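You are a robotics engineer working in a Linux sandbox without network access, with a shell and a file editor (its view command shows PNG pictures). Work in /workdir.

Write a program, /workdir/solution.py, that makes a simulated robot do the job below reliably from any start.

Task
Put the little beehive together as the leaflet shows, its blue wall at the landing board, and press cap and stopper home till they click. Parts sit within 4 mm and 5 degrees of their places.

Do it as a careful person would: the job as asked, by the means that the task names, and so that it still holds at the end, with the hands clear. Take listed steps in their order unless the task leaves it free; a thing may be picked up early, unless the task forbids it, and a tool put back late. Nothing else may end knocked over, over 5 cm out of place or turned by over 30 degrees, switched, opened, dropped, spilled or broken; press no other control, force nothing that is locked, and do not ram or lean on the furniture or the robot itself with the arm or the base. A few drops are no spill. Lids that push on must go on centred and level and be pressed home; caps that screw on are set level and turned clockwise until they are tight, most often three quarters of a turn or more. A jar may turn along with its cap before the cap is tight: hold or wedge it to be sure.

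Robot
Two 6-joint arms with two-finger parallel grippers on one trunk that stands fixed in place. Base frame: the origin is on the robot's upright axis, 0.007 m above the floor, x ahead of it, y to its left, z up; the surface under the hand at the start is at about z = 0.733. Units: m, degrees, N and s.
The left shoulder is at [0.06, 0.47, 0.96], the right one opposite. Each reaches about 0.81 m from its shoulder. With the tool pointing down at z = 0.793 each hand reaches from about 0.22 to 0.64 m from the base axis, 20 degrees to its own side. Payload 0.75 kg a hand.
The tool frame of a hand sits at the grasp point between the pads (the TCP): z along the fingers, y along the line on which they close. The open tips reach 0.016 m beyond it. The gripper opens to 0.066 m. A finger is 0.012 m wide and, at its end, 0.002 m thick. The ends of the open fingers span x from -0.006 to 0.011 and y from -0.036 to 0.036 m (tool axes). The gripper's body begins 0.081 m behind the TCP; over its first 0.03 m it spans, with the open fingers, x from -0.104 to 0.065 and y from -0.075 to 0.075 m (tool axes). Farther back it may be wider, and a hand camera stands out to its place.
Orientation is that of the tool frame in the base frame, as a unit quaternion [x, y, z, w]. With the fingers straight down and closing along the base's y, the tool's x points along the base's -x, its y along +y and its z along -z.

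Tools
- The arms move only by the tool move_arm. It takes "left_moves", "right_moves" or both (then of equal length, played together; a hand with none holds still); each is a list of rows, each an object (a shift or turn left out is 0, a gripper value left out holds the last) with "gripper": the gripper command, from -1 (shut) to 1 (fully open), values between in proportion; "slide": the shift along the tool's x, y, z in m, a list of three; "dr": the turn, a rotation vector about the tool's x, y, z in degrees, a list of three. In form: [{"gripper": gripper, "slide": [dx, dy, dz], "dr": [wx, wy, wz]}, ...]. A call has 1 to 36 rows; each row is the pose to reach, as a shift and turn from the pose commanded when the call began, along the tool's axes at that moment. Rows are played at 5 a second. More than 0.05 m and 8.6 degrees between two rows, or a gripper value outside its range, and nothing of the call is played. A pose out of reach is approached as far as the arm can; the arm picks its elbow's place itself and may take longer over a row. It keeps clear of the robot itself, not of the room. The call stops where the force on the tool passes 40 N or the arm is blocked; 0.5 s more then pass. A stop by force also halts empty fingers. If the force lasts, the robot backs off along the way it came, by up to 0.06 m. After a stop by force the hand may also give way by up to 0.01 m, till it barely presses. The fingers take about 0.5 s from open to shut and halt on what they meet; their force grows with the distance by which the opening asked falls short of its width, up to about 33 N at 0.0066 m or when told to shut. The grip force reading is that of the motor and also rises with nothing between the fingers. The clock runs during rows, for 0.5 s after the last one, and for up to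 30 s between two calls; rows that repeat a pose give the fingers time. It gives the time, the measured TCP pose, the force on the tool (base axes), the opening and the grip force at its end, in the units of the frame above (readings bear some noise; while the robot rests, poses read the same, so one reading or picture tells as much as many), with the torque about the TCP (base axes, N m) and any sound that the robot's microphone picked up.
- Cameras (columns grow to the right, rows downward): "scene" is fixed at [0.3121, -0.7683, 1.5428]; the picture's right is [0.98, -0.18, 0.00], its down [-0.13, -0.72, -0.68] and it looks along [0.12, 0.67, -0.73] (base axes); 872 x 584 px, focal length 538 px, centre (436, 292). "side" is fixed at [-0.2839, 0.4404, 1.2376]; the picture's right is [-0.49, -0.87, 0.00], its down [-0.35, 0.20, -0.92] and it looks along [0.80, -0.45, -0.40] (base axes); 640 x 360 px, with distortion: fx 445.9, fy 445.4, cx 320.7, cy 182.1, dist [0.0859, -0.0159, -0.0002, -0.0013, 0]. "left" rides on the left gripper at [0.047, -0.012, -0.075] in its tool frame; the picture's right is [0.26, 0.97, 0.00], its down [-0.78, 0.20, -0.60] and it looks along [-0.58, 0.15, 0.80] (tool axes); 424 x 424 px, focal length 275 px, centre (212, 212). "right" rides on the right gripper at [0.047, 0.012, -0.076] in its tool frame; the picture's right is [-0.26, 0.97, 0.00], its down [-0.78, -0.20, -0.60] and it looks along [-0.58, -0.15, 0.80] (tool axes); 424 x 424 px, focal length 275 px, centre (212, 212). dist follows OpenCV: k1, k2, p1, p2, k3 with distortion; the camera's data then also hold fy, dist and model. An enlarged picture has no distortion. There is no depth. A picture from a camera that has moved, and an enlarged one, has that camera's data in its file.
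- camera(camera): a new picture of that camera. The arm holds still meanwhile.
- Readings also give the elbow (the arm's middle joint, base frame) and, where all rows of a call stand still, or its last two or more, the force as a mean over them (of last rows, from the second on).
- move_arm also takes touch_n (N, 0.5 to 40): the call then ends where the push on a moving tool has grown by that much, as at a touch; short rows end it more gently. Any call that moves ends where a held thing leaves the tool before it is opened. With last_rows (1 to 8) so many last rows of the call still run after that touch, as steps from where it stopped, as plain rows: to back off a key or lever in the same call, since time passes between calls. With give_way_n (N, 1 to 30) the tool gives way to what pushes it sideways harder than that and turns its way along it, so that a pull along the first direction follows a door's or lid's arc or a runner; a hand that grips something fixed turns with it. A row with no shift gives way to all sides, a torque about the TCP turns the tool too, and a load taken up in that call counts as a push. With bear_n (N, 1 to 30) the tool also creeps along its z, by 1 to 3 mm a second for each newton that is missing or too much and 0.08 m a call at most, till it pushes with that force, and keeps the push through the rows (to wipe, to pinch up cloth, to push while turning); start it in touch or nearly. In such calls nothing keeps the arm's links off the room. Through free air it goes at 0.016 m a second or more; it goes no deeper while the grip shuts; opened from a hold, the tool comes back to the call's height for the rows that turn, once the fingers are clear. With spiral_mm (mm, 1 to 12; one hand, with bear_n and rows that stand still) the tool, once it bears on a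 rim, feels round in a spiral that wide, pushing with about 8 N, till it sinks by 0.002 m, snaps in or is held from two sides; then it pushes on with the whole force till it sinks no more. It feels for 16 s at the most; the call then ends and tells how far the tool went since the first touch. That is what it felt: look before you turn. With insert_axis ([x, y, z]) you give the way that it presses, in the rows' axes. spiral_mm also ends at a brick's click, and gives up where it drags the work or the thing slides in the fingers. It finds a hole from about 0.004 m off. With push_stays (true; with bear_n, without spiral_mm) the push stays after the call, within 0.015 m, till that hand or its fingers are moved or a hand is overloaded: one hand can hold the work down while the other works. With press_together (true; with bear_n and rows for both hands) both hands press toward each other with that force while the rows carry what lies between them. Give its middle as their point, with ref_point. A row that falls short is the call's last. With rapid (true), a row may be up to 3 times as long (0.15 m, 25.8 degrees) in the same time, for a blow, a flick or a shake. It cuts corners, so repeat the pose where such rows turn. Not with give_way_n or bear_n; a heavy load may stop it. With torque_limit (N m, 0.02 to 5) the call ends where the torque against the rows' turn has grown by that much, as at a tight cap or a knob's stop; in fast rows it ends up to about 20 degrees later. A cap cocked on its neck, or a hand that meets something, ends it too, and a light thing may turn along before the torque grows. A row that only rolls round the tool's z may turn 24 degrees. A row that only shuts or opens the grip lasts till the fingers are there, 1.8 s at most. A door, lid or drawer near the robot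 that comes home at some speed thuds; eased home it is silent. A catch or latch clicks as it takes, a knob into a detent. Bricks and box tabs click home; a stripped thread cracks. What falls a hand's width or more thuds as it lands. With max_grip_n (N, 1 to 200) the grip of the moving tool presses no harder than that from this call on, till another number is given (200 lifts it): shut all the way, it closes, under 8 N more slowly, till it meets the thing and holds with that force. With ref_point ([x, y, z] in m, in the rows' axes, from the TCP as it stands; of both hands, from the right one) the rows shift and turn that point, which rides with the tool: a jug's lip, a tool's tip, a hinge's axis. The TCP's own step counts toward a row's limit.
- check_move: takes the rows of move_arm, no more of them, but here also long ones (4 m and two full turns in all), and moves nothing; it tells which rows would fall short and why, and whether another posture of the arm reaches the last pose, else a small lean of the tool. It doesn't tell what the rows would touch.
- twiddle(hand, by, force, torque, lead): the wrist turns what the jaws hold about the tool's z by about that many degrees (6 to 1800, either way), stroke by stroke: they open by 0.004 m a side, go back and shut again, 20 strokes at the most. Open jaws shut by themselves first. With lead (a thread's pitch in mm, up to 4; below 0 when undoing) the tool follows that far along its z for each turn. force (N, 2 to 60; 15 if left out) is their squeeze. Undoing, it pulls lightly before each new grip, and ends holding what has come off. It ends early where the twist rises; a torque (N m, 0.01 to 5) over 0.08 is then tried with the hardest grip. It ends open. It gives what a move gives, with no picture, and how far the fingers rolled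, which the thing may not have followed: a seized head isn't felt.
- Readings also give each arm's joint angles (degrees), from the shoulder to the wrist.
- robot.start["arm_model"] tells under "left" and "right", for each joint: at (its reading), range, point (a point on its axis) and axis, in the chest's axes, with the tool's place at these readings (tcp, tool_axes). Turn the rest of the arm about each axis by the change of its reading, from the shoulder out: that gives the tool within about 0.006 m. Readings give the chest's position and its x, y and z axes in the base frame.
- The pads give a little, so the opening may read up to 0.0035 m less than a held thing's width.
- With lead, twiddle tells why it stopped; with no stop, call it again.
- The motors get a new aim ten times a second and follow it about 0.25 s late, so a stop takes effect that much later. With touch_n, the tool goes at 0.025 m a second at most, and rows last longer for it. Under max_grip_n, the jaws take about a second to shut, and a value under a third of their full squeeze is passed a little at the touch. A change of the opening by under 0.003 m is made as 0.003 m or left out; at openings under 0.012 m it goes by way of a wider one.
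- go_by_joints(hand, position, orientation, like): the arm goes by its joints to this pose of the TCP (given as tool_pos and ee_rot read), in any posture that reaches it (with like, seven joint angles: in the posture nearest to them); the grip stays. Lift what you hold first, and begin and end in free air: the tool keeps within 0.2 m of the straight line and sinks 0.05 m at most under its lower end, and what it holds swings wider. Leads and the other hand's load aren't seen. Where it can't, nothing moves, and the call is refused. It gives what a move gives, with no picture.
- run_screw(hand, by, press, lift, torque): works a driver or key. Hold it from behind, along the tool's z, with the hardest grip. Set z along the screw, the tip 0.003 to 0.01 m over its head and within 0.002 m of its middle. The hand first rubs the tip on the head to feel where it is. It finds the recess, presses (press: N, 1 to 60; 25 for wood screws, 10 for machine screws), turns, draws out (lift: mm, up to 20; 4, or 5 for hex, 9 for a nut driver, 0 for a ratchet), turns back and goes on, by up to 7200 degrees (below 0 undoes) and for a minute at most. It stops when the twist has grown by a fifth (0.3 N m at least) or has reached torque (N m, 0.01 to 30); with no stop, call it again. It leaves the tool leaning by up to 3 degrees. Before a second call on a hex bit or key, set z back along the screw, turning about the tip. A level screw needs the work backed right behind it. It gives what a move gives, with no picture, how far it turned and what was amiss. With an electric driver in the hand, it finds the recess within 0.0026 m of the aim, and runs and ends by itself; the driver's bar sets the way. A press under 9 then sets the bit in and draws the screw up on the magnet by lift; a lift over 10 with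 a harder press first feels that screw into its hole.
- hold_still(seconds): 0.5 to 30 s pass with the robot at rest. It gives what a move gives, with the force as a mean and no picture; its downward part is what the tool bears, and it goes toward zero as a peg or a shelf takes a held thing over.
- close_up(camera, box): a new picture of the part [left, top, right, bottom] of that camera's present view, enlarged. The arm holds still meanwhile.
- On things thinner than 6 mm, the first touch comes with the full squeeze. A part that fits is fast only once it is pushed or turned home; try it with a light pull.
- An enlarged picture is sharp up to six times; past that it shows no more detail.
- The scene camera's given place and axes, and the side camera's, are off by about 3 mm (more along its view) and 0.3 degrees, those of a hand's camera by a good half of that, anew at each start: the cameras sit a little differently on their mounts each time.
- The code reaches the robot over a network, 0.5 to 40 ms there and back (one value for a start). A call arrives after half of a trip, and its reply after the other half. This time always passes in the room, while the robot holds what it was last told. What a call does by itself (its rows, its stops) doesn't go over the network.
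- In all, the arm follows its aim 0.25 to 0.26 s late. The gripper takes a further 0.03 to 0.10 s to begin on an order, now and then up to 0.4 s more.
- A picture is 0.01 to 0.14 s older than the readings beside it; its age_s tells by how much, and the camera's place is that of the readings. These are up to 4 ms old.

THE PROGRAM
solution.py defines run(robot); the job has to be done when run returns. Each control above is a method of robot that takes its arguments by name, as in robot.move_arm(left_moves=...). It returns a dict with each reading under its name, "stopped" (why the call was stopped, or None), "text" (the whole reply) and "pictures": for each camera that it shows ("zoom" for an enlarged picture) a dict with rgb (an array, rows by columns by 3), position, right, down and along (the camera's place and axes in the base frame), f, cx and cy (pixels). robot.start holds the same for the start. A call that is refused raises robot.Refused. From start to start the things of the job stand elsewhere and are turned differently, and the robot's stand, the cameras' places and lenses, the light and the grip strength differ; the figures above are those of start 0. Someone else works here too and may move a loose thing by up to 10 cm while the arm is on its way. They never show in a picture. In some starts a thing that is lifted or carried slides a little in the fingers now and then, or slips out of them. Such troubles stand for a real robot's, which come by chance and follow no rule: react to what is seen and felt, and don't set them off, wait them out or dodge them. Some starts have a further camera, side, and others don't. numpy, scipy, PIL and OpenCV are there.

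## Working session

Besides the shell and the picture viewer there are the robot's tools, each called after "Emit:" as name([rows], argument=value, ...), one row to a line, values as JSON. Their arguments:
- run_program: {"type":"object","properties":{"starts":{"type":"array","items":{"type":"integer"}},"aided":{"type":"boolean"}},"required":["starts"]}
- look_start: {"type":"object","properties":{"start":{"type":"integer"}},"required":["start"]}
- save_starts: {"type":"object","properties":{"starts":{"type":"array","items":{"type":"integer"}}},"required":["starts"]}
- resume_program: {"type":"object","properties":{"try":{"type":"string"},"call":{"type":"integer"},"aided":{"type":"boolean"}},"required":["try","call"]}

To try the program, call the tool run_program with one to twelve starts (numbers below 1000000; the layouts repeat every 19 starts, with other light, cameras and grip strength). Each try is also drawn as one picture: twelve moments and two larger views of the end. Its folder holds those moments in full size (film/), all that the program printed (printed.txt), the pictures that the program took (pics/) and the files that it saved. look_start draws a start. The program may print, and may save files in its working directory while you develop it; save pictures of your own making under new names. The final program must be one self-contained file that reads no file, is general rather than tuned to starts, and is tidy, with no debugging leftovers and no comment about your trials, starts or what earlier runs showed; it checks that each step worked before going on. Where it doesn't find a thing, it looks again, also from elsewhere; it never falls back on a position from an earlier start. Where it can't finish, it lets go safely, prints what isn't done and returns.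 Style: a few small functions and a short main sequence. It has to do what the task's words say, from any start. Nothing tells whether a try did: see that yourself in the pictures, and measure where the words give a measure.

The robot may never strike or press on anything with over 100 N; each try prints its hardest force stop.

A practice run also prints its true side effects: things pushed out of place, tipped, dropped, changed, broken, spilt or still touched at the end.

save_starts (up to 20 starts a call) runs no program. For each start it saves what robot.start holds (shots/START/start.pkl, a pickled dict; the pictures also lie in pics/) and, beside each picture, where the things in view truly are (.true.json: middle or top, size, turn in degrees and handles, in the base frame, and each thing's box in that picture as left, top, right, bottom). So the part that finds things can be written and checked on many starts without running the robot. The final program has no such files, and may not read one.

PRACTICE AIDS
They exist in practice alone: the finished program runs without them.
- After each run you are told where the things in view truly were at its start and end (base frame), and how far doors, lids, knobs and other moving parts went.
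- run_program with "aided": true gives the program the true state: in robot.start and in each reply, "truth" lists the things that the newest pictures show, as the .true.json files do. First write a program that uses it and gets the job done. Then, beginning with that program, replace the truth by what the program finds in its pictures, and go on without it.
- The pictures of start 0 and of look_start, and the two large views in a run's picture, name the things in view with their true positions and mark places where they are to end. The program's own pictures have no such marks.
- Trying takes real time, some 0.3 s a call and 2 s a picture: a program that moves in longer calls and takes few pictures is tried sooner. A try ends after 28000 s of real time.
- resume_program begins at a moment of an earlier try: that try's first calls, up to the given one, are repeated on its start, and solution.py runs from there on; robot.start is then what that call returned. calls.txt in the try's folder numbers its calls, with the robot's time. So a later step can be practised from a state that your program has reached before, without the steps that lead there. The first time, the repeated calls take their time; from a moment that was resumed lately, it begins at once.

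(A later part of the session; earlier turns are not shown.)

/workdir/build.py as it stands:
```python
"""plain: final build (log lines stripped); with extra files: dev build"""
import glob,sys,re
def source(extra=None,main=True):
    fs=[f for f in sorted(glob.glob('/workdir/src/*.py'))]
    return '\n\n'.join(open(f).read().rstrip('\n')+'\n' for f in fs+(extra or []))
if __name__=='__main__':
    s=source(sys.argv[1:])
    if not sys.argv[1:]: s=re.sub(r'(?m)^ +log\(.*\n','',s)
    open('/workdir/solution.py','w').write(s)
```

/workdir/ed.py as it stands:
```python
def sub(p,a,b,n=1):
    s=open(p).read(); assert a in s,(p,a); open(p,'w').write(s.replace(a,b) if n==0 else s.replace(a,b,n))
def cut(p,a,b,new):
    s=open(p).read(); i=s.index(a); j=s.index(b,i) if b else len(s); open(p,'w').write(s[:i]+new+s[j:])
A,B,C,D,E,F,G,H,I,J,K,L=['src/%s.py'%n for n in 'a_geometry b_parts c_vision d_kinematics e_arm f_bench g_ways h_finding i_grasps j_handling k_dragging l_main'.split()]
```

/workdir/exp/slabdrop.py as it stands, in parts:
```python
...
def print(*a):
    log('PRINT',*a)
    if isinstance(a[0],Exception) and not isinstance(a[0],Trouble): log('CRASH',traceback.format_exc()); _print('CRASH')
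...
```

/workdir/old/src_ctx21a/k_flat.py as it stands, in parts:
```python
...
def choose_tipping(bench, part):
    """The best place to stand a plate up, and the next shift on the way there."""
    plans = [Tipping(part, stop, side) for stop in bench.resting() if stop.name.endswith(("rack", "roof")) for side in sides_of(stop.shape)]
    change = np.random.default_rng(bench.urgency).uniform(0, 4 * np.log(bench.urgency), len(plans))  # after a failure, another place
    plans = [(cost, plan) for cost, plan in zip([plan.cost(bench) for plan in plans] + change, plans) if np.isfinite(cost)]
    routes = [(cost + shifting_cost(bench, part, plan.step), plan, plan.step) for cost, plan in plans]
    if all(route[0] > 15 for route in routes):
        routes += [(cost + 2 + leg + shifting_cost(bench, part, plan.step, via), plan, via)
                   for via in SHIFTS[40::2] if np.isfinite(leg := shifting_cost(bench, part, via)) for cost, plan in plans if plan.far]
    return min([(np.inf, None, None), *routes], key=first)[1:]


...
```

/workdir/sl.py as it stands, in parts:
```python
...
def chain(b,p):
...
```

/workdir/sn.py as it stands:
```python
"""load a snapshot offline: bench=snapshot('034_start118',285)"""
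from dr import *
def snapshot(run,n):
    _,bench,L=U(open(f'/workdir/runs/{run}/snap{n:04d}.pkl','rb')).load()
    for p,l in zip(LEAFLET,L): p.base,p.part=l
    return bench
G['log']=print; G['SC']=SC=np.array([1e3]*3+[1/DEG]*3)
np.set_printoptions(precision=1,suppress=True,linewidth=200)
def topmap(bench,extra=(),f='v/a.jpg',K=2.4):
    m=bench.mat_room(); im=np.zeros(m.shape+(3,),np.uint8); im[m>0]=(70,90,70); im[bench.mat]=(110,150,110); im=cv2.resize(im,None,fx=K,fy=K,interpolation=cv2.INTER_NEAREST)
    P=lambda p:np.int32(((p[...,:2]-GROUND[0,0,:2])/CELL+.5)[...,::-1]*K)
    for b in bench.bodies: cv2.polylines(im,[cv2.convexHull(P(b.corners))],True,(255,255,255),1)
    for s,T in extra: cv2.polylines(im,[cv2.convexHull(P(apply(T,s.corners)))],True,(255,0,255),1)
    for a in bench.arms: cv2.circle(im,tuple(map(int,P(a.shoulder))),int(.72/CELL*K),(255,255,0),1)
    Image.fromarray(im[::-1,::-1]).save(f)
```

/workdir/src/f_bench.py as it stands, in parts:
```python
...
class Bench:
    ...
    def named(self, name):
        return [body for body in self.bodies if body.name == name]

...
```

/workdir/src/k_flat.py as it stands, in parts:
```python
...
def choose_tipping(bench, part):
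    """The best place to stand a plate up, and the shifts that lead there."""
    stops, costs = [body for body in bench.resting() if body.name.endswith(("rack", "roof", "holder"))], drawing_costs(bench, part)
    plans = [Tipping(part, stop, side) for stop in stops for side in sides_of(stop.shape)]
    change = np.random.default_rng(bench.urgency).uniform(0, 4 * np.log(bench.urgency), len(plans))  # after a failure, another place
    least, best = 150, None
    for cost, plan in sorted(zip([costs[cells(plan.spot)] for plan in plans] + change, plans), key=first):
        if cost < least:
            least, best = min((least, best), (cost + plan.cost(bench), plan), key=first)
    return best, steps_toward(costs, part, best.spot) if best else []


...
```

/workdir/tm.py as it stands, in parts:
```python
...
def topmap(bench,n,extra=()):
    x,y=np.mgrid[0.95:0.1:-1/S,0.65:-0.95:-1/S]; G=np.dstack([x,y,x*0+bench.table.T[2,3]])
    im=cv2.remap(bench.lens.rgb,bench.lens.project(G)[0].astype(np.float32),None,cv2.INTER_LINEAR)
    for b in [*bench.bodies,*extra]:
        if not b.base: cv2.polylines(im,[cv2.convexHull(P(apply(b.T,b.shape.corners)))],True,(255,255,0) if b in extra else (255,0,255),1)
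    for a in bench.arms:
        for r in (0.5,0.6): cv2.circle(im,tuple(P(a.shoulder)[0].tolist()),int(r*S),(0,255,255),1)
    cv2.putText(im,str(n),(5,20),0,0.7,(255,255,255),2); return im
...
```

```bash
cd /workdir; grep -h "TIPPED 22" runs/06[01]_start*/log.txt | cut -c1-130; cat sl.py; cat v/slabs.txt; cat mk
```

```text
[222 312]    TIPPED 22 roof [ 6.2 -1.   0.  -0.  -0.  -2.5] lean [ 0.3 -0.3 -0.9] x [-0.3 -0.9  0.2]
[332 434]    TIPPED 22 roof [  9.7  -0.8   5.8  86.8 -31.4  -4.5] lean [ 0.3  0.  -1. ] x [ 0. -1. -0.]
[384 478]    TIPPED 22 roof [  8.1   0.7   5.4  86.9 -29.9  -2.7] lean [ 0.3 -0.1 -1. ] x [ 0.2  1.  -0. ]
[557 643]    TIPPED 22 roof [ 0.8 -4.9  0.5  0.   0.  -0.9] lean [ 0.3  0.1 -1. ] x [ 0.2 -1.  -0. ]
[296 419]    TIPPED 22 wall rack [ 3.4  7.2  0.9 -2.  -0.8  1.8] lean [ 0.3  0.1 -1. ] x [ 0.2 -1.  -0. ]
[681 798]    TIPPED 22 wall rack [-26.   57.5 -48.8 -89.5 -20.1  -3.5] lean [ 0.3  0.1 -1. ] x [ 0.2 -1.  -0. ]
[166 177]    TIPPED 22 wall rack [-0.3 -2.5  0.2  0.2  0.  -0.4] lean [ 0.3 -0.1 -1. ] x [-0.2 -1.  -0. ]
[241 267]    TIPPED 22 frame rack [-4.1 -1.3  0.5  0.1 -0.1 -0.3] lean [ 0.3 -0.  -1. ] x [-0. -1. -0.]
[259 355]    TIPPED 22 wall rack [ 1.7 -3.1  0.3 -0.1  0.1  0. ] lean [ 0.3  0.  -1. ] x [ 0. -1. -0.]
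[380 488]    TIPPED 22 wall rack [ 4.9 -0.8  0.5  0.1  0.1 -0.1] lean [ 0.3  0.1 -1. ] x [-0.2  1.  -0. ]
[180 204]    TIPPED 22 frame rack [ 0.7 -1.1  0.3 -0.   0.   0.1] lean [ 0.3 -0.1 -1. ] x [-0.2 -1.  -0. ]
[277 322]    TIPPED 22 wall rack [ 5.1 -2.1  0.2  0.2  0.  -0.4] lean [ 0.3 -0.1 -1. ] x [-0.2 -1.  -0. ]
[225 266]    TIPPED 22 frame rack [-1.1 -2.5  0.3  0.3  0.   0.2] lean [ 0.3 -0.1 -1. ] x [-0.2 -1.  -0. ]
[317 372]    TIPPED 22 wall rack [-1.  -1.9  0.2  0.1  0.1  0.4] lean [ 0.3  0.  -1. ] x [ 0. -1. -0.]
"""offline: flat slab at random spots, ideal actions. python3 sl.py RUN:call ..."""
from sn import *
import time
G['log']=lambda *a:None
def fake_draw(bench,part,steps):
    hands = hand_attitudes(range(0, 51, 10), 20) @ shift(*-PINCH)
    for step in steps:
        course = unit(step[:3, 3]); rim = 1 / np.abs(course @ part.T[:3, :3] / (part.shape.high - part.shape.middle)).max()
        for aside in np.outer((0, 0.5 * rim, 0.85 * rim), course):
            top = top_of(part, aside)
            if np.isfinite(best_hand(bench, part, (top + 30 * MM * UP, top, apply(step, top)), hands, 0)[0]):
                part.T=step@part.T; return True
def spots_for(b,p,rng,n):
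    taken=np.any([footprint(x.shape,[x.T]) for x in b.resting(p)],0); free=np.minimum(distances(taken),b.mat_room()-10)
    a0,c=b.named('frame rack')[0].T[:3,3],b.floor.middle; out=[]
    while len(out)<n:
        q=a0+(c-a0)*rng.uniform(-.1,1.1)+rng.normal(0,.07,3)*[1,1,0]; q[2]=b.table.T[2,3]
        T=pose(q)@turn('z',rng.uniform(0,360))@shift(z=7.6)@turn('y',90)@pose(-p.shape.middle)
        if free[cells(apply(T,p.shape.corners))].min()>1 and free[cells(q)]>38 and min(np.linalg.norm((q-a.shoulder)[:2]) for a in b.arms)<.69: out.append(T)
    return out
OUT=[]
def fake_aside(b,p,swept,site):
    c,pl=waiting_place(b,p,swept,site); OUT.append('aside %s %s'%(p.name,bool(pl)))
    if pl: p.T=pl.poses()[0]
G['draw_along']=fake_draw; G['set_aside']=fake_aside
def chain(b,p):
    t=time.process_time(); OUT.clear(); at=p.middle[:2]*1e3
    for k in range(8):
        plan,steps=choose_tipping(b,p); m=p.middle
        if not plan: OUT.append('NOPLAN'); break
        if not plan.far:
            c,arm,hand=plan.hand(b); p.T=plan.poses[-1]; OUT.append('tipped at %s by %s %s cost %.1f, pick %.1f'%(plan.stop.name,arm.side,hand[:3,2]@plan.rims[0,:3,:3],c,least_pick_cost(b,p))); break
        if not draw_near(b,p,steps): OUT.append('NOHAND'); break
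        OUT.append('draw %.0f'%(np.linalg.norm(p.middle-m)*1e3))
    print(at,', '.join(OUT),'cpu %.0f'%(time.process_time()-t),flush=True)
if __name__=='__main__':
  for a in sys.argv[1:]:
    run,n=a.split(':')
    for j in range(3):
        b=snapshot(run,int(n)); p=b.named('slab')[0]; p.base=None; p.T=spots_for(b,p,np.random.default_rng(1),3)[j]; print(run[-3:],end=' '); chain(b,p)
068_start198:1038 069_start185:1104 069_start192:739 069_start195:852 069_start199:839 069_start200:833 069_start201:1108
#!/bin/bash
export OMP_NUM_THREADS=1 OPENBLAS_NUM_THREADS=1
python3 build.py exp/devkit.py exp/go.py
for n in "$@"; do python3 mock2.py $n 2>&1 | tail -8 & done; wait
```

```bash
cd /workdir && cat src/e_arm.py src/f_bench.py
```

```text
# ---------------------------------------------------------------- one arm

class Friction:
    """A joint rests anywhere in a band about its command; this keeps track of the bands' middles and half widths."""

    HALF = np.array([0.1, 0.8, 0.3, 0.2, 0.2, 0.2]) * DEG
    DRIFT = np.array([[0.08, 0.2, 0.25, 0.15, 0.2, 0.1], [0.01, 0.07, 0.04, 0.02, 0.02, 0.02]]).T * DEG

    def __init__(self):
        self.bands = np.c_[np.zeros(6), self.HALF]
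        self.covariance = np.eye(2) * np.c_[np.full(6, DEG), self.HALF / 2][:, None] ** 2

    def lag(self, sense, torque):
        """How far the joints trail their commands, when they turn forward (1), back (-1) or are to rest (0).

        The shoulder's band sinks and widens with the torque on it.
        """
        sag = 0.157 * (torque - 4) - 0.069 * (torque - 7) * sense[1]
        return self.bands[:, 0] - sense * self.bands[:, 1] + np.eye(6)[1] * sag * DEG

    def learn(self, sense, miss, went):
        self.covariance += np.eye(2) * self.DRIFT[:, None] ** 2 * (0.02 + np.abs(went[:5]).max() / (30 * DEG))
        stuck = sense * went < 0.06 * DEG
        miss = np.clip(miss, -1.5 * DEG, 1.5 * DEG) - stuck * sense * self.HALF / 8
        for j in np.nonzero(sense)[0]:
            row = np.array([1, -sense[j]])
            gain = self.covariance[j] @ row / (row @ self.covariance[j] @ row + (0.08 * DEG) ** 2)
            self.bands[j] += gain * miss[j]
            self.covariance[j] -= np.outer(gain, row @ self.covariance[j]) * (not stuck[j])
        self.bands[:, 1] = np.clip(self.bands[:, 1], 0, 2.5 * self.HALF)


def last_command(poses, text):
    """Where the command has got to on its way through some poses, by what the robot tells of a row that fell short."""
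    if not (short := re.search(r"\(row (\d+):.*?short by ([\d.]+) m and ([\d.]+) degrees", text)):
        return poses[-1]
    goal, before, missing = poses[int(short[1])], poses[int(short[1]) - 1], np.array([float(short[2]) / MM, float(short[3])])
    return min(line(goal, before, 0.5, 0.1), key=lambda T: np.abs(missing - apart(T, goal)).sum())


class Arm:
    """Moves one hand to true poses, allowing for joint friction and for the errors of the readings."""

    LOCAL = np.r_[[0.6 * MM] * 3, [0.2 * DEG] * 3] ** 2
    PRIOR = np.r_[np.array([0.5, 0.8, 0.8, 1.5, 1.5, 1.2, 0.4, 0.4, 0.4, 0.4, 0.7, 0.3, 0.3, 0.3, 0.15, 0.15]) * DEG,
                  [8 * MM] * 3, [0.6 * MM] * 3] ** 2

    def __init__(self, robot, side):
        start = robot.start
        self.robot, self.side = robot, side
        self.origin = start["chest position"] + np.array(start["arm_model"][side]["point"][1]) @ start["chest axes"]
        self.errors, self.covariance = np.zeros(28), np.diag(np.r_[self.LOCAL, self.PRIOR])
        self.friction, self.short = Friction(), np.zeros(6)  # by how much the joints last fell short while in touch
        self.held = self.hold = self.grasp = None  # the part in the hand, and the tool's pose in that part's frame now and at first
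        self.clicked = self.thudded = self.shut = False
        self.note(start)
        self.aim = self.read
        view = View(start["pictures"][side])
        fit([view], [Body("fingers", OPEN_FINGERS, self.read)], [Play([view], spread(2, 0.2))], limits=(18, 9, 4), spacing=3)
        self.view, self.mount = view, inv(self.read) @ view.T

    @property
    def shoulder(self):
        return self.origin + self.errors[22:25]

    @property
    def load(self):
        return HEFT.get(self.held.name, 0) if self.held else 0

    @property
    def lens(self):
        self.view.T = self.T @ self.mount
        return self.view

    def note(self, reply):
        self.read = pose(reply[self.side + "_tool_pos"], Rotation.from_quat(reply[self.side + "_ee_rot"]).as_matrix())
        self.q = backward(self.origin, self.read)
        self.gap = reply[self.side + "_finger_gap"] / MM
        self.force = np.array(reply[self.side + "_wrist_force"])
        self.T, self.moved = nudged(self.read, self.effects(self.q) @ self.errors), True
        if self.held:
            self.held.T = self.T @ inv(self.hold)

    def listen(self, reply):
        self.clicked |= "snap" in reply["text"] or "click" in reply["text"]
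        self.thudded |= "thud" in reply["text"]

    def effects(self, q):
        """How each kind of error moves the tool: a local one, joint zeros and gains, base and tool."""
        T, J = forward(self.shoulder, q)[0], jacobian(self.shoulder, q)
        lean = np.vstack([np.cross(np.eye(3), T[:3, 3] - self.shoulder).T, np.eye(3)])
        tool = np.kron(np.eye(2), T[:3, :3])
        return np.hstack([np.eye(6), J, J * (q - [0, 0.5, 1.2, 0, 1.2, 0]), lean[:, :2], tool[:, 3:5],
                          np.eye(6)[:, :3], tool[:, :3]])

    def play(self, riders):
        """The play of the hand's pose, for the views and bodies that ride on it."""
        self.covariance[:6, :6] += np.diag(self.LOCAL) / 2
        A = self.effects(self.q)
        return Play(riders, np.linalg.cholesky(A @ self.covariance @ A.T), self.T[:3, 3])

    def learn(self, play):
        """Takes in where the pictures have put that play."""
        A, before = self.effects(self.q), play.basis @ play.basis.T
        gain = self.covariance @ A.T @ inv(before)
        self.errors += gain @ (offset(self.read, nudged(self.T, play.basis @ play.amount)) - A @ self.errors)
        self.covariance -= gain @ (before - play.doubt) @ gain.T
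        self.T, self.moved = nudged(self.read, A @ self.errors), False

    def joints_for(self, T):
        """The joint readings at which the hand truly has this pose."""
        q = backward(self.shoulder, T)
        for _ in range(2):
            q = backward(self.origin, nudged(T, -self.effects(q) @ self.errors))
        return q

    def send(self, aims, gap=None):
        """Plays commanded poses and sets the finger gap near their end."""
        for done in range(0, len(aims), 36):
            chunk = np.array(aims[done:done + 36])
            rows = [{"slide": D[:3, 3].tolist(), "dr": (rotvec(D[:3, :3]) / DEG).tolist()} for D in inv(self.aim) @ chunk]
            if gap is not None and done + 36 >= len(aims):
                rows[-3:][0]["gripper"] = float(np.clip(gap / 33 - 1, -1, 1))
                self.shut = gap == 0
            reply = self.robot.move_arm(**{self.side + "_moves": rows})
            self.note(reply)
            self.listen(reply)
            self.aim = self.read if reply["stopped"] else last_command([self.aim, *chunk], reply["text"])
            if reply["stopped"] or np.greater(apart(self.aim, chunk[-1]), (8, 2)).any():
                raise Trouble(reply["stopped"] or f"the {self.side} hand falls short")

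    def follow(self, postures, gap=None, free=True):
        """Goes through joint postures, each joint led by the lag that its friction causes."""
        before, mark, sense, aims, ordered = self.q, self.q, np.zeros(6), [self.aim], backward(self.origin, self.aim)
        for q in postures:
            moves = np.abs(q - mark) > 0.01 * DEG
            sense, mark = np.where(moves, np.sign(q - mark), sense), np.where(moves, q, mark)
            lag = self.friction.lag(sense, shoulder_torque(self.origin, q, self.load))
            last, ordered = ordered, np.clip(q - lag, LIMITS[0] + DEG, LIMITS[1])
            rows = int(abs(np.log(ordered[2] / last[2])) / 0.08) + 1  # a stretched elbow that bends fast reads as a blow
            for T in forward(self.origin, np.linspace(last, ordered, rows + 1)[1:])[0]:
                aims += line(aims[-1], T, 48, 8.3)
        if apart(*aims[-2:])[0] < 2:  # the motors pass over so small a step unless the hand rolls as well
            aims.insert(-1, aims[-1] @ turn("z", -0.55 * (sense[5] or 1)))
        self.send(aims[1:], gap)
        keep = np.exp(-np.abs(self.q - before).max() / (40 * DEG))
        self.errors[:6] *= keep
        self.covariance[:6] *= keep
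        self.covariance[:, :6] *= keep
        self.covariance[:6, :6] += np.diag(self.LOCAL) * (1 - keep ** 2)
        self.short = np.clip(postures[-1] - self.q, -DEG, DEG) * (not free)
        if free and np.linalg.norm(self.force) > 20 and apart(self.read, forward(self.origin, postures[-1])[0])[0] > 20:
            raise Trouble(f"the {self.side} hand has met something")
        if free:
            self.friction.learn(sense, self.q - ordered - lag, self.q - before)

    def bend_elbow(self):
        """Leaves full stretch; the hand tips down first, or the robot may bend the straight elbow the wrong way."""
        self.follow(self.q + np.array([(0, 0, 2, 0, 8, 0), (0, -1, 6, 0, 9, 0), (0, -10, 24, 0, 4, 0)]) * DEG, free=False)

    def glide(self, T, step=15, gap=None, free=True):
        """Moves in a straight line, by so many millimetres a row."""
        self.follow([self.joints_for(P) for P in line(self.T, T, step, 5)], gap, free)

    def lever(self, q):
        """How the finger tips move with each joint."""
        J = jacobian(self.shoulder, q)
        return J[:3] + np.cross(J[3:].T, forward(self.shoulder, q)[0][:3, :3] @ PINCH * MM).T

    def haul(self, tools, forces, lead=0, step=6):
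        """Goes through tool poses with the joints led so far that the finger tips push with these forces, and eases off.

        Gives by how much the joints still fell short.
        """
        stretches = zip([self.T, *tools], tools, np.broadcast_to(forces, (len(tools), 3)))
        rows = [(self.joints_for(T), force) for a, b, force in stretches for T in line(a, b, step, 3)]
        rows += rows[-1:] * max(5 - len(rows), 1)
        self.follow([q + min((k + 1) / 4, 1) * (lead + force @ self.lever(q) / STIFFNESS) for k, (q, force) in enumerate(rows)], free=False)
        log('   hauled', rows[-1][1], 'read', self.force, 'gap', self.gap, 'short', offset(self.T, tools[-1]) * SC)
        short = rows[-1][0] - self.q
        self.ease()
        return short

    def ease(self):
        """Stops pressing on what the hand touches."""
        self.follow([self.q], free=False)

    def settle(self, T, points, slack, tries=12, free=True):
        """Creeps up on a pose till these points of the tool frame lie within the slack (mm, base axes)."""
        slack, goal, friction, least = np.broadcast_to(slack, 3) * MM, apply(T, points), copy.deepcopy(self.friction), np.inf
        for attempt in range(tries + 1):
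            now = apply(self.T, points)
            miss, least = (goal - now) / slack, min(least, np.abs(goal - now).max())
            if free and np.abs(goal - now).max() > least + 5 * MM:
                self.friction = friction
                raise Trouble(f"the {self.side} hand has met something")
            if np.linalg.norm(miss, axis=1).max() < 1 + 0.08 * attempt or attempt == tries:
                break
            J = jacobian(self.shoulder, self.q)
            rows = np.vstack([(J[:3] + np.cross(J[3:].T, p - self.T[:3, 3]).T) / slack[:, None] for p in now])
            rows = np.vstack([rows / np.sqrt(len(now)), J[3:] / (0.6 * DEG)])
            want = np.r_[miss.ravel() / np.sqrt(len(now)), offset(self.T, T)[3:] / (0.6 * DEG)]
            self.follow([self.q + self.short + self.fewest_joints(rows, want)], free=free)
        return np.linalg.norm(miss, axis=1).max()

    def fewest_joints(self, rows, want):
        """The joint step that best meets rows @ step = want, given that each joint that moves scatters."""
        best, scatter = (np.inf, None), (rows ** 2).sum(0) * (0.05 * DEG) ** 2
        for used in map(np.array, list(itertools.product((False, True), repeat=6))[1:]):
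            A, step = rows[:, used], np.zeros(6)
            step[used] = np.linalg.solve(A.T @ A + np.eye(used.sum()) / (6 * DEG) ** 2, A.T @ want)
            cost = ((rows @ step - want) ** 2).sum() + scatter[used].sum()
            best = min(best, (cost, step), key=first)
        return best[1]

    def grip(self, gap):
        self.send([self.aim] * 2, gap)

    def bodies(self):
        """The arm as solids that hide things from the cameras."""
        _, elbow, wrist = forward(self.shoulder, self.q)
        waist = about("z", self.q[0])
        return [*(Body("finger", FINGERS[s], self.T @ shift(y=s * self.gap / 2)) for s in (-1, 1)),
                Body("palm", PALM, self.T),
                Body("forearm", LINK, pose(elbow, waist @ about("y", self.q[1] + self.q[2]))),
                Body("upper arm", LINK, pose(self.shoulder, waist @ about("y", self.q[1] + CRANK)))]

    def balls(self, postures=None, gap=None):
        """Balls that cover the arm and its load."""
        hand = hand_balls(self.gap if gap is None else gap)
        if self.held:
            hand = np.vstack([hand, placed(inv(self.hold), self.held.shape.balls)])
        return arm_balls(self.shoulder, backward(self.shoulder, self.T[None]) if postures is None else postures, hand)
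# ---------------------------------------------------------------- what stands where

PEDESTALS = [box((-40, 162), (400 * s, 540 * s), (835, 885), "robot") for s in (-1, 1)]
TRUNK = Body("trunk", Shape([box((-220, 183), 625, (768, 835), "robot"), *PEDESTALS]), np.eye(4))
TABLE = Shape([box((0, 1200), 1200, (-150, 0), "mat")])

CELL = 4 * MM
GROUND = np.moveaxis(np.mgrid[0:300, -250:250, 0:1][..., 0], 0, -1) * CELL


def cells(points):
    """The rows and columns of points on the map of the table."""
    index = np.rint((points[..., :2] - GROUND[0, 0, :2]) / CELL).astype(np.int32)
    return tuple(np.moveaxis(np.clip(index, 0, np.array(GROUND.shape[:2], np.int32) - 1), -1, 0))


def footprint(shape, poses):
    """A map of what the shape covers at any of these poses."""
    covered = np.zeros(GROUND.shape[:2], np.uint8)
    for T in poses:
        cv2.fillConvexPoly(covered, cv2.convexHull(np.column_stack(cells(apply(T, shape.corners))[::-1])), 1)
    return covered > 0


def footprints(bodies):
    return np.any([footprint(body.shape, [body.T]) for body in bodies], 0) | np.zeros(GROUND.shape[:2], bool)


def distances(covered):
    """A map of the distance to the covered cells in millimetres, negative within them."""
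    away = lambda area: cv2.distanceTransform(np.uint8(~area), cv2.DIST_L2, 5).clip(0, 999) * CELL / MM
    return away(covered) - away(~covered)


def outline(shape, T):
    """Points of a shape's frame, as balls of no size, round what it covers of the table in this attitude."""
    points = apply(T, shape.corners)
    corners = points[cv2.convexHull(np.float32(points[:, :2]), returnPoints=False)[:, 0]]
    sides = [np.linspace(a, b, int(np.linalg.norm(b - a) / (15 * MM)) + 2)[1:] for a, b in zip(corners, np.roll(corners, 1, 0))]
    return np.float32(np.pad(apply(inv(T), np.vstack(sides)), ((0, 0), (0, 1))))


def pooled(supports):
    shares, counts = np.transpose(list(supports))
    return shares @ counts / max(counts.sum(), 1), counts.sum()


def astray(support):
    """Whether pictures that should show a body fail to."""
    share, count = support
    return count > 30 and share < np.interp(count, (30, 200), (0.09, 0.19))


def racked(body):
    """Whether this is a wall in its rack, where it may lean either way."""
    return isinstance(body.base, Body) and body.base.name == "wall rack"


def leaning(wall, degrees):
    """The pose of a wall that leans so far in its pocket of the rack."""
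    seat = min((wall.base.T @ T for _, T in STOCK["wall rack"]), key=lambda T: apart(T, wall.T)[0])
    return seat @ shift(z=7) @ turn("x", degrees) @ shift(z=-7)


def lean_of(wall):
    return rotvec((inv(leaning(wall, 0)) @ wall.T)[:3, :3])[0] / DEG


class Bench:
    """The robot, its cameras and all that is known of the things on the table."""

    def __init__(self, robot):
        self.robot, self.side = robot, "scene"
        self.arms = [Arm(robot, "left"), Arm(robot, "right")]
        self.lens = View(robot.start["pictures"]["scene"])
        self.table, self.level_doubt = Body("table", TABLE, shift(z=740)), 7
        self.bodies, self.lost, self.random = [], [], np.random.default_rng(0)
        self.urgency = 1  # how much it is worth to draw things nearer
        self.wary = True  # whether to stop for a thing that shows poorly
        self.mat, self.rim = np.zeros(GROUND.shape[:2], bool), np.zeros((1, 2), np.int32)
        self.beyond = distances(~self.mat)

    def named(self, name):
        return [body for body in self.bodies if body.name == name]

    @property
    def floor(self):
        if not self.named("floor"):
            raise Trouble("the hive's floor is not to be seen")
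        return self.named("floor")[0]

    def other(self, arm):
        return self.arms[arm is self.arms[0]]

    def resting(self, *left_out):
        return [body for body in self.bodies if body.base not in self.arms and body not in left_out]

    def loose(self):
        """The parts that lie by themselves on the table."""
        return [body for body in self.bodies if not body.base and body.name not in STANDS]

    def obstacles(self, *left_out):
        return [TRUNK, self.table, *self.resting(*left_out)]

    def group(self, base):
        return [base, *(body for body in self.bodies if body.base is base)]

    def lose(self, body):
        """Forgets where a body is, with all that it bears."""
        body.base, body.fallen, body.doubts = None, body.name not in STANDS, 0
        self.lost.append(self.group(body))
        self.bodies = [other for other in self.bodies if other not in self.lost[-1]]

    def shoot(self, owner, points=None):
        """A new picture by an arm's camera or by the fixed one, enlarged to the points if any are given."""
        lens = owner.lens
        if points is None:
            reply = self.robot.camera(camera=owner.side)
        else:
            pixels = np.clip(lens.project(points)[0], 0, lens.size)
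            half = lens.size / 2 * np.clip(((np.ptp(pixels, axis=0) + 30) / lens.size).max(), 0.17, 0.95)
            middle = np.clip((pixels.min(0) + pixels.max(0)) / 2, half, lens.size - half)
            reply = self.robot.close_up(camera=owner.side, box=[int(round(v)) for v in (*(middle - half), *(middle + half))])
        for arm in self.arms:
            arm.listen(reply)
        return View(reply["pictures"][owner.side if points is None else "zoom"], lens, self.limbs())

    def leeway(self, body, scale=1.0):
        """The play of a body on what bears it."""
        if body.base in self.arms:
            hand = body.base.T
            return Play([body], spread((2, 0.7, 2), (3, 3, 1), hand) * scale, apply(hand, PINCH * MM))
        if body.base:
            lean = 0.7 if body.base.name == "floor" else 2
            return Play([body], spread(0.7, (lean, lean, 0.7)) * scale, body.T[:3, 3])
        if body.T[2, 2] < 0.99:
            return Play([body], spread((2, 2, 1), 2) * scale, body.middle)
        return Play(self.group(body), spread((1.2, 1.2, 0.4 / np.sqrt(scale)), (0, 0, 0.06 / body.shape.radius)) * scale)

    def limbs(self):
        return [TRUNK, *(limb for arm in self.arms for limb in arm.bodies())]

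    def glance(self, owner):
        """A wide view, its camera set right by the known things in it."""
        view = self.shoot(owner)
        if owner is not self:
            play = owner.play([view, *self.group(owner)[1:]])
            fit([view], self.resting(), [play], self.group(owner)[1:], (70, 36, 14, 6))
            owner.learn(play)
        return view

    def chart(self, view):
        """Notes where a view shows the bare mat."""
        pixels, depth = view.project(GROUND + self.table.T[:3, 3])
        bare = (view.paints(pixels)[..., 0] > 0.3) & view.shows(pixels) & (depth > 0.1)
        self.mat |= cv2.medianBlur(np.uint8(bare), 7) > 0
        patches = cv2.findContours(np.uint8(self.mat), cv2.RETR_EXTERNAL, cv2.CHAIN_APPROX_SIMPLE)[0]
        self.rim = cv2.convexHull(max(patches, key=cv2.contourArea, default=self.rim))
        corners = np.vstack([self.rim[:, 0], np.column_stack(cells(TRUNK.corners)[::-1])])
        self.beyond = distances(cv2.fillConvexPoly(np.zeros_like(self.mat, np.uint8), cv2.convexHull(corners), 1) > 0)

    def overhang(self, balls):
        """How far each set of balls sticks out beyond the table and the trunk, where the room's walls may be."""
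        return (self.beyond[cells(balls)] * MM + balls[..., 3]).max(-1, initial=0)

    def mat_room(self):
        """A map of the distance to where the table ends, or to where something stands that is no part of the job."""
        reach = cv2.getStructuringElement(cv2.MORPH_ELLIPSE, (35, 35))
        return distances(cv2.morphologyEx(np.uint8(self.mat), cv2.MORPH_CLOSE, reach) == 0)

    def on_table(self, point):
        in_trunk = (np.abs(point) < TRUNK.shape.high - 35 * MM)[:2].all()
        return cv2.pointPolygonTest(self.rim, np.float32(cells(point)[::-1]), True) * CELL > -35 * MM and not in_trunk

    def cameras_on(self, points):
        """The cameras that have a free sight of some of these points."""
        points = np.vstack([points, (points + points.mean(0)) / 2, points.mean(0)])
        for owner in (*self.arms, self):
            pixels, depth = owner.lens.project(points)
            if (owner.lens.shows(pixels) & (depth < trace(owner.lens, pixels, self.limbs())[0])).mean() > 0.15:
                yield owner

    def refit(self, views, shown, guesses, scale, seats=()):
        """Fits some bodies as one, from each guessed pose of the first and snugly in each seat; gives the best fit's merit and play."""
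        part, hidden, found = shown[0], [body for body in self.bodies if body not in shown], []
        for T, leeway, favour in [*((T, scale, 1) for T in guesses), *((T, 0.7, 1.08) for T in seats)]:
            move(self.group(part), T)
            play = self.leeway(part, leeway)
            share, count = pooled(fit(views, shown, [play], hidden, (int(40 * leeway), int(min(20 * leeway + 10, 30)), 12)).values())
            found.append((favour * share * count / (count + 20) - 0.08 * min(apart(T, guesses[0])[1] / 80, 1) ** 2, part.T, play))
        merit, T, play = max(found, key=first)
        move(self.group(part), T)
        return merit, play

    def refit_lean(self, views, wall, *guesses):
        self.refit(views, [wall], [*guesses, *(leaning(wall, degrees) for degrees in (-8, 0, 8))], 1)

    def refit_rack(self, views, group, guesses, scale, _):
        """Fits the wall rack by its base first, and again as a whole; in between, each wall finds its own lean."""
        before, found = [body.T for body in group], []
        for shown in (group[:1], group):
            self.refit(views, shown, guesses, 2.3 * scale)
            for wall in group[1:]:
                self.refit_lean(views, wall)
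                wall.T = leaning(wall, lean_of(wall))
            found.append((*self.refit(views, group, [group[0].T], 2.3 * scale), [body.T for body in group]))
            arrange(group, before)
        merit, play, poses = max(found, key=first)
        arrange(group, poses)
        return merit, play

    def look(self, part, points=None, scale=1.0, guesses=(), seats=()):
        """Sets hands and bodies right by new pictures, enlarged on the part or the points; gives their support."""
        points = part.corners if points is None else points
        hidden = lambda shown: [body for body in self.bodies if body not in shown]
        views, plays, still = [], {}, self.resting()
        for owner in self.cameras_on(points):
            new = [self.shoot(owner, points)]
            if owner is self:
                plays[owner] = Play(new, spread(2, 0.15), points.mean(0))
            else:
                new = [self.shoot(owner)] + new if owner.moved else new
                plays[owner] = owner.play(new + self.group(owner)[1:])
            fit(new[:1], still, [plays[owner]], hidden(still), (16, 6))
            views += new
        if not views:
            return {body: (0.0, 0) for body in self.bodies}
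        grounds = [self.leeway(body) for body in still if not body.base and body is not part]
        firm = [body for body in still if not racked(body)]
        fit(views, firm, grounds, hidden(firm), (8,), 9)
        refit = self.refit_rack if part.name == "wall rack" and scale > 2 else self.refit
        own = refit(views, self.group(part), guesses or [part.T], scale, seats)[1]
        support = fit(views, self.bodies, [own, *plays.values(), *grounds], limits=(8,))
        for wall in filter(racked, still):
            if support[wall][0] < 0.28 and support[wall][1] > 60:
                self.refit_lean(views, wall, *[wall.T] * (wall is part))
        support = fit(views, self.bodies, [own, *plays.values(), *grounds], limits=(5,))
        for arm in self.arms:
            if arm in plays:
                arm.learn(plays[arm])
            if arm.held:
                arm.hold = inv(arm.held.T) @ arm.T
        return {body: pooled(map(support.get, self.group(body))) for body in support}
```

```bash
cd /workdir && export OMP_NUM_THREADS=1 OPENBLAS_NUM_THREADS=1 && cat > /tmp/e.py <<'E'
from ed import *
sub('src/k_flat.py','("rack", "roof", "holder")','("rack", "roof")')
E
PYTHONPATH=$PYTHONPATH:/workdir python3 /tmp/e.py && python3 build.py && cat sn.py && nproc && for s in 202 203 204 206 207 208 209 212 216 217; do echo $s $(grep -o "SNAP STAND call [0-9]*" runs/083_start$s/log.txt | awk '{print $4}' | head -3); done
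```

```text
"""load a snapshot offline: bench=snapshot('034_start118',285)"""
from dr import *
def snapshot(run,n):
    _,bench,L=U(open(f'/workdir/runs/{run}/snap{n:04d}.pkl','rb')).load()
    for p,l in zip(LEAFLET,L): p.base,p.part=l
    return bench
G['log']=print; G['SC']=SC=np.array([1e3]*3+[1/DEG]*3)
np.set_printoptions(precision=1,suppress=True,linewidth=200)
def topmap(bench,extra=(),f='v/a.jpg',K=2.4):
    m=bench.mat_room(); im=np.zeros(m.shape+(3,),np.uint8); im[m>0]=(70,90,70); im[bench.mat]=(110,150,110); im=cv2.resize(im,None,fx=K,fy=K,interpolation=cv2.INTER_NEAREST)
    P=lambda p:np.int32(((p[...,:2]-GROUND[0,0,:2])/CELL+.5)[...,::-1]*K)
    for b in bench.bodies: cv2.polylines(im,[cv2.convexHull(P(b.corners))],True,(255,255,255),1)
    for s,T in extra: cv2.polylines(im,[cv2.convexHull(P(apply(T,s.corners)))],True,(255,0,255),1)
    for a in bench.arms: cv2.circle(im,tuple(map(int,P(a.shoulder))),int(.72/CELL*K),(255,255,0),1)
    Image.fromarray(im[::-1,::-1]).save(f)
1
202 855 869 877
203 1024 1035 1044
204
206 849 905 929
207
208 877 898 922
209 1078 1098 1118
212 814 839 863
216 1143 1154 1163
217 884 919 953
```

```bash
cd /workdir && cat src/i_grasps.py
```

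```text
# ---------------------------------------------------------------- choosing grasps

LIFT, HOVER = 24, 12
HAND_OVER_COST = 3.0
CLOSING = {"x": [turn("z", 90)], "y": [np.eye(4)], "z": [turn("x", 90)], "round": [turn("z", a) for a in range(0, 180, 30)]}


class Grasps:
    """All the ways to pinch a shape: tool poses in its frame, with the widths between the fingers."""

    def __init__(self, name):
        options = [(shift(*point) @ axes, turn("y", tilt) @ turn("z", flip) @ shift(*-PINCH), width, price)
                   for pinches, price in ((PINCHES, 0), (SHALLOW_PINCHES, 4))
                   for axis, width, points in pinches.get(name, ()) for point in points for axes in CLOSING[axis]
                   for tilt in range(0, 360, 15) for flip in (0, 180)]
        at, tool, width, price = map(np.array, zip(*options))
        self.model = Body(name, SHAPES[name], np.eye(4))
        free = self.fits(at @ tool, width)
        self.at, self.tool, self.width, self.price = at[free], tool[free], width[free], price[free]
        self.T = self.at @ self.tool

    def fits(self, tools, widths):
        return room(placed(tools, hand_balls(widths + 4)), [self.model]) > 0.4 * MM

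    def askew(self, degrees):
        """The same grasps with the fingers leaning against the faces that they pinch."""
        tools = self.tool.copy()
        tools[:, 1, 3] -= 6 * MM * tools[:, 2, 2] * np.sin(degrees * DEG)
        return self.at @ turn("x", degrees) @ tools

    @functools.cache
    def spans(self, degrees):
        """The widths that leaning fingers have to get round; infinite where they would reach too deep."""
        spans = np.full(len(self.T), np.inf)
        for extra in range(15, -1, -3):
            spans = np.where(self.fits(self.askew(degrees), self.width + extra), self.width + extra, spans)
        return np.where((self.width > 0) | (degrees == 0), spans, np.inf)

    def beside(self, hold, width):
        """The cost of each grasp as a second one, while another hand has this hold."""
        coarse = np.r_[0, 1, 5, 8, 11, 13:22, 22, 23, 27, 30, 33, 35:len(hand_balls(0))]
        if not hasattr(self, "balls"):
            self.balls = placed(self.T, hand_balls(self.width + 12)[:, coarse]).astype(np.float32)
        gap = room_between(placed(hold, hand_balls(width + 12)[coarse]).astype(np.float32), self.balls) / MM
        facing = np.maximum(-self.T[:, :3, 2] @ hold[:3, 2], 0)
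        return np.where(gap > 6, (np.maximum(18 - gap, 0) / 9) ** 2 + 2 * facing ** 2 + self.price, np.inf)

    def slippage_cost(self, hold):
        """The cost of a hold for having crept away from the places that are good to pinch."""
        away = np.linalg.norm(self.at[:, :3, 3] - apply(hold, PINCH * MM), axis=1).min() / MM
        return min(0.5 * max(away - 3, 0) ** 2, 12)

    def pairs(self):
        return np.array([self.beside(T, width) for T, width in zip(self.T, self.width)])


grasps_of = functools.cache(Grasps)


def twist_cost(part, holds, tools):
    """How hard its weight twists a part between the fingers."""
    lever = (inv(holds) @ np.r_[part.shape.centre, 1])[..., :3] - PINCH * MM
    torque = np.cross(lever, tools[..., 2, :3]) * HEFT.get(part.name, 0.15)
    return ((torque / [0.12, 0.05, 0.12]) ** 2).sum(-1)


def miss_cost(part):
    """The cost of each grasp for being like one that has failed on this part."""
    holds = grasps_of(part.name).T
    return sum(5 * np.exp(-(((holds - miss) * [1.5, 1.5, 1.5, 40]) ** 2).sum((1, 2))) for miss in part.misses)


def nearness_cost(balls, bodies):
    """The cost of each set of balls for coming near the bodies."""
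    spare = room(balls * [1, 1, 1, 1.1], bodies, 8 * MM) / MM
    return np.where(spare > -1.5, ((8 - spare) / 4.5) ** 2, np.inf)


def tightness(bench, arm, part, tools, gaps, lifted=False):
    """The cost of stacks of tool poses (way point, grasp): for strain, and for coming near other things."""
    q = backward(arm.shoulder, tools)
    cost = strain(q).max(0) + np.where(np.ptp(q, axis=0).max(1) < 80 * DEG, 0, np.inf)
    k = np.nonzero(np.isfinite(cost))[0]
    if len(k):
        cost[k] += burden(arm.shoulder, q[:, k], lifted * HEFT.get(part.name, 0)).max(0)
        hands = hand_balls(gaps[k])
        balls = np.array([arm_balls(arm.shoulder, postures[k], hands) for postures in q])
        cost[k] += (nearness_cost(balls, bench.obstacles(part)) + np.interp(bench.overhang(balls), (0.02, 0.1), (0, 2))).max(0)
    return cost


def leans(part):
    """By how much the fingers may lean against the faces that they pinch, each with its cost."""
    if racked(part):  # a wall that is cocked in its pocket would lift the rack along
        return [(degrees, (degrees / 10) ** 2) for degrees in sorted(range(-21, 22, 3), key=abs) if abs(lean_of(part) + degrees) < 10.5]
    most = 35 if part.name in ("wall rack", "roof") else 10 if part.T[2, 2] > 0.99 else 25
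    return [(degrees, (degrees / 8) ** 2) for degrees in sorted(range(-most, most + 1, 5), key=abs)]


def pick_costs(bench, arm, part, lift=LIFT, options=None):
    """For each grasp the cost of taking the part with it, and by how much the fingers have to lean."""
    grasps = grasps_of(part.name)
    cost, lean = np.full(len(grasps.T), np.inf), np.zeros(len(grasps.T))
    for degrees, price in options or leans(part):
        k = np.nonzero((cost > price + 2) & (grasps.spans(degrees) < 60))[0]
        tools = part.T @ grasps.askew(degrees)[k]
        way = np.array([tools, tools @ shift(z=-20), tools @ shift(z=-50), shift(z=lift) @ tools])
        new = tightness(bench, arm, part, way, grasps.spans(degrees)[k] + 8, lift > 0) + price
        new += twist_cost(part, grasps.T[k], tools) * (lift > 0) + 0.5 * (1 + tools[:, 2, 2])
        lean[k], cost[k] = np.where(new < cost[k], degrees, lean[k]), np.minimum(new, cost[k])
    return cost + grasps.price + miss_cost(part), lean


def least_pick_cost(bench, part):
    return min(pick_costs(bench, arm, part)[0].min() for arm in bench.arms)


def face_arms(bench, part):
    """Takes a round part that is hard to get at as turned the way that suits its grasps best."""
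    if PINCHES[part.name][0][0] == "round" and not part.base and least_pick_cost(bench, part) > 3:
        found = []
        for part.T in [part.T @ turn("z", degrees) for degrees in range(0, 90, 6)]:
            found.append((least_pick_cost(bench, part), part.T))
        part.T = min(found, key=first)[1]


def slant_cost(part, holds, seat):
    """How ill these holds suit pushing the part straight down into its seat."""
    tools = seat @ holds
    aside = (tools @ np.r_[PINCH * MM, 1])[:, :2] - apply(seat, part.shape.middle)[:2]
    blind = ("slide" in part.name) & ((holds @ np.r_[LENS * MM, 1])[:, 1] > -20 * MM)  # the wall would hide the rails
    return 6 * (1 + tools[:, 2, 2]) + (aside ** 2).sum(1) / (25 * MM) ** 2 + twist_cost(part, holds, tools) + 7 * blind


def place_costs(bench, arm, part, place, holds, widths):
    """For each hold the cost of setting the part in its place, and the best of the place's equal seats."""
    costs = []
    for seat in place.poses():
        tools = shift(z=place.drop) @ seat @ holds
        cost = slant_cost(part, holds, seat) * (1 if place.base else 0.2)
        k = np.nonzero(cost < 12)[0]
        rise = place.entry - place.drop
        way = np.array([tools, tools @ shift(z=-30), shift(z=rise / 2) @ tools, shift(z=rise + HOVER) @ tools,
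                        shift(z=place.entry + HOVER) @ seat @ place.stand_off @ holds])
        cost[cost >= 12] = np.inf
        cost[k] += tightness(bench, arm, part, way[:, k], widths[k] + 5, True)
        costs.append(cost)
    return np.min(costs, 0), np.argmin(costs, 0)


def onward_costs(bench, part, place, hand_overs):
    """For each arm and grasp the cost of getting the part to its place with at most so many hand-overs."""
    grasps = grasps_of(part.name)
    direct = {arm: place_costs(bench, arm, part, place, grasps.T, grasps.width)[0] for arm in bench.arms}
    costs = direct
    for _ in range(hand_overs):
        costs = {arm: np.minimum(direct[arm], HAND_OVER_COST + (grasps.pairs + costs[bench.other(arm)]).min(1))
                 for arm in bench.arms}
    return costs


def hand_attitudes(tilts, step):
    """Attitudes of a tool that leans from straight down by these angles, to all sides and rolled all round."""
    return np.array([turn("z", yaw) @ turn("y", 180 - tilt) @ turn("z", roll - yaw)
                     for tilt in tilts for yaw in range(0, 360, step if tilt else 360) for roll in range(0, 360, step)])


@functools.cache
def meeting_poses():
    """Poses of a tool between the shoulders, high over the table."""
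    attitudes = hand_attitudes((0, 22, 45, 68, 90), 30)
    return np.vstack([pose(position) @ attitudes for position in grid((0.33, 0.42, 0.5), (-0.1, 0, 0.1), (0.98, 1.08))])


def plan_meeting(bench, giver, onward):
    """The taker's best grasp for a hand-over, with the pose at which the giver holds the part out."""
    part, taker = giver.held, bench.other(giver)
    grasps, best = grasps_of(part.name), (np.inf, None, None)
    giving = strain(backward(giver.shoulder, meeting_poses())) + twist_cost(part, giver.hold, meeting_poses())
    middles = meeting_poses() @ inv(giver.hold) @ np.r_[part.shape.middle, 1]
    giving += np.interp(bench.mat_room()[cells(middles)], (0, 80), (2.5, 0)) + 3 * np.maximum(middles[:, 2] - 0.9, 0)
    tools, giving = meeting_poses()[giving < 6], giving[giving < 6]
    costs = grasps.beside(giver.hold, giver.gap) + onward + miss_cost(part)
    for k in np.argsort(costs)[:40]:
        if costs[k] + 0.5 >= best[0]:
            break
        takes = tools @ inv(giver.hold) @ grasps.T[k]
        q = backward(taker.shoulder, np.array([takes, takes @ shift(z=-55)]))
        total = costs[k] + giving + strain(q).max(0) + twist_cost(part, grasps.T[k], takes)
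        total += 0.3 * strain(backward(giver.shoulder, tools @ shift(z=-45))) + 99 * (np.ptp(q, axis=0).max(1) > 1)
        few = np.argsort(total)[:12]
        a = giver.balls(backward(giver.shoulder, tools[few]))
        b = taker.balls(q[0, few], grasps.width[k])
        free = (room(np.hstack([a, b]), bench.obstacles()) > 0.03) & (room_between(a[:, -12:], b[:, -12:]) > 0.03)
        for j in few[free][:1]:
            best = min(best, (total[j], k, tools[j]), key=first)
    if best[0] > 90:
        part.misses.append(giver.hold)
        raise Trouble(f"the {part.name} cannot be passed to the other hand")
    return best[1:]


class Place:
    """Where a part goes: one of several equal seats, on the hive's floor or on the table.

    Heights over the seat (mm): at entry the part reaches the hive, at mouth the fit gets close, at drop it is let go.
    """

    def __init__(self, name, seats, entry, mouth=0, drop=0, clicks=False):
        self.name, self.seats, self.entry, self.mouth, self.drop, self.clicks = name, seats, entry, mouth, drop, clicks
        slide = "slide" in name  # a slide comes down well clear of its wall, and then with its foot along it
        self.stand_off, self.lean = shift(y=-14 * slide), shift(y=0.6 * slide) @ turn("x", 1.5 * slide)
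        self.base, self.part = None, None  # the floor that it is on, and the part that has been set in it
        corners = SHAPES[name].corners
        self.feet = corners[np.abs(corners[:, 2] / MM - (76.4 if name in ("feeder", "frame") else 0)) < 1]

    def poses(self):
        return [seat if self.base is None else self.base.T @ seat for seat in self.seats]

    def holds(self, part):
        """Whether the part sits in one of the seats; a round one may be turned any way, and the slab is loose in its feeder."""
        axes, slack = slice(2 if len(self.seats) > 2 else 0, 3), (9 if self.name == "slab" else 3.8) * MM
        return any(np.linalg.norm(apply(seat, part.shape.middle) - part.middle) < slack
                   and (apply(part.T, self.feet) - apply(seat, self.feet))[:, 2].max() < 1.1 * slack
                   and np.linalg.norm((seat - part.T)[:3, axes], axis=0).max() < 4.8 * DEG for seat in self.poses())


def ways(count, seat):
    return [seat @ turn("z", 360 * k / count) for k in range(count)]


FRONT, BACK = shift(0, -63, 30), shift(0, 63, 30) @ turn("z", 180)
LEAFLET = [
    Place("white wall", [BACK], 105, 105), Place("blue wall", [FRONT], 105, 105),
    *(Place("end wall", ways(2, shift(x, 0, 30) @ turn("z", 90)), 105, 105) for x in (-101, 101)),
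    Place("yellow slide", [FRONT @ shift(y=-5.5)], 48, 48, drop=28),
    Place("green slide", [BACK @ shift(y=-5.5)], 48, 48, drop=28),
    Place("feeder", ways(2, shift(70, 0, 40.4)), 95, 18.6),
    Place("slab", ways(2, shift(70, 0, 43.4)), 82, 82, drop=18),
    *(Place("frame", ways(2, shift(x, 0, 40.4)), 95, 18.6) for x in (-70, 35, -35, 0)),
    Place("crown board", [shift(0, 0, 125.4)], 10, 10),
    Place("cage", ways(12, shift(-17.5, 0, 78.6)), 52, 52),
    Place("stopper", ways(12, shift(70, 0, 125.4)), 4.7, 4.7, clicks=True),
    Place("cap", ways(12, shift(-17.5, 0, 141)), 8, 8, clicks=True),
    Place("roof", ways(2, shift(0, 0, 122.5)), 32.5, 12.5),
]
```

```bash
cd /workdir && export OMP_NUM_THREADS=1 OPENBLAS_NUM_THREADS=1 && cat > sl2.py <<'E'
from sl import *
ims=[]
for run,n in ((202,855),(203,1024),(206,905),(208,877),(209,1078),(212,814),(216,1143),(217,884),(217,1132)):
    b=snapshot(f'083_start{run}',n); p=b.named('slab')[0]; T0=p.T; print(run,end=' '); chain(b,p); T1=p.T; p.T=T0
    topmap(b,[(p.shape,T1)],'/tmp/m.png',K=1.6); im=Image.open('/tmp/m.png').crop((130,130,670,430)); ims.append(np.array(im))
Image.fromarray(np.vstack([np.hstack(ims[i:i+3]) for i in (0,3,6)])).save('v/a.jpg')
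E
timeout 570 python3 sl2.py
```

```text
202 [290.6  -2.8] NOPLAN cpu 0
203 [650.4  -8.6] NOHAND cpu 1
206 [320.2  29.1] draw 210, draw 46, NOHAND cpu 3
208 [504.3 -69.1] draw 229, tipped at wall rack by left [ 0.2 -0.5 -0.9] cost 5.6, pick 0.3 cpu 2
209 [ 392.8 -244.1] draw 141, draw 71, tipped at roof by right [ 0.3 -0.2 -0.9] cost 4.3, pick 0.3 cpu 1
212 [459.5  32.9] draw 36, tipped at frame rack by left [ 0.3 -0.4 -0.9] cost 4.7, pick 0.0 cpu 1
216 [323.6  28.5] NOPLAN cpu 0
217 [460.  -85.9] draw 122, tipped at frame rack by right [ 0.1 -0.6 -0.8] cost 6.2, pick 0.0 cpu 1
217 [ 389.5 -286.8] draw 165, draw 179, tipped at wall rack by right [ 0.5 -0.3 -0.8] cost 6.9, pick 0.3 cpu 2
```

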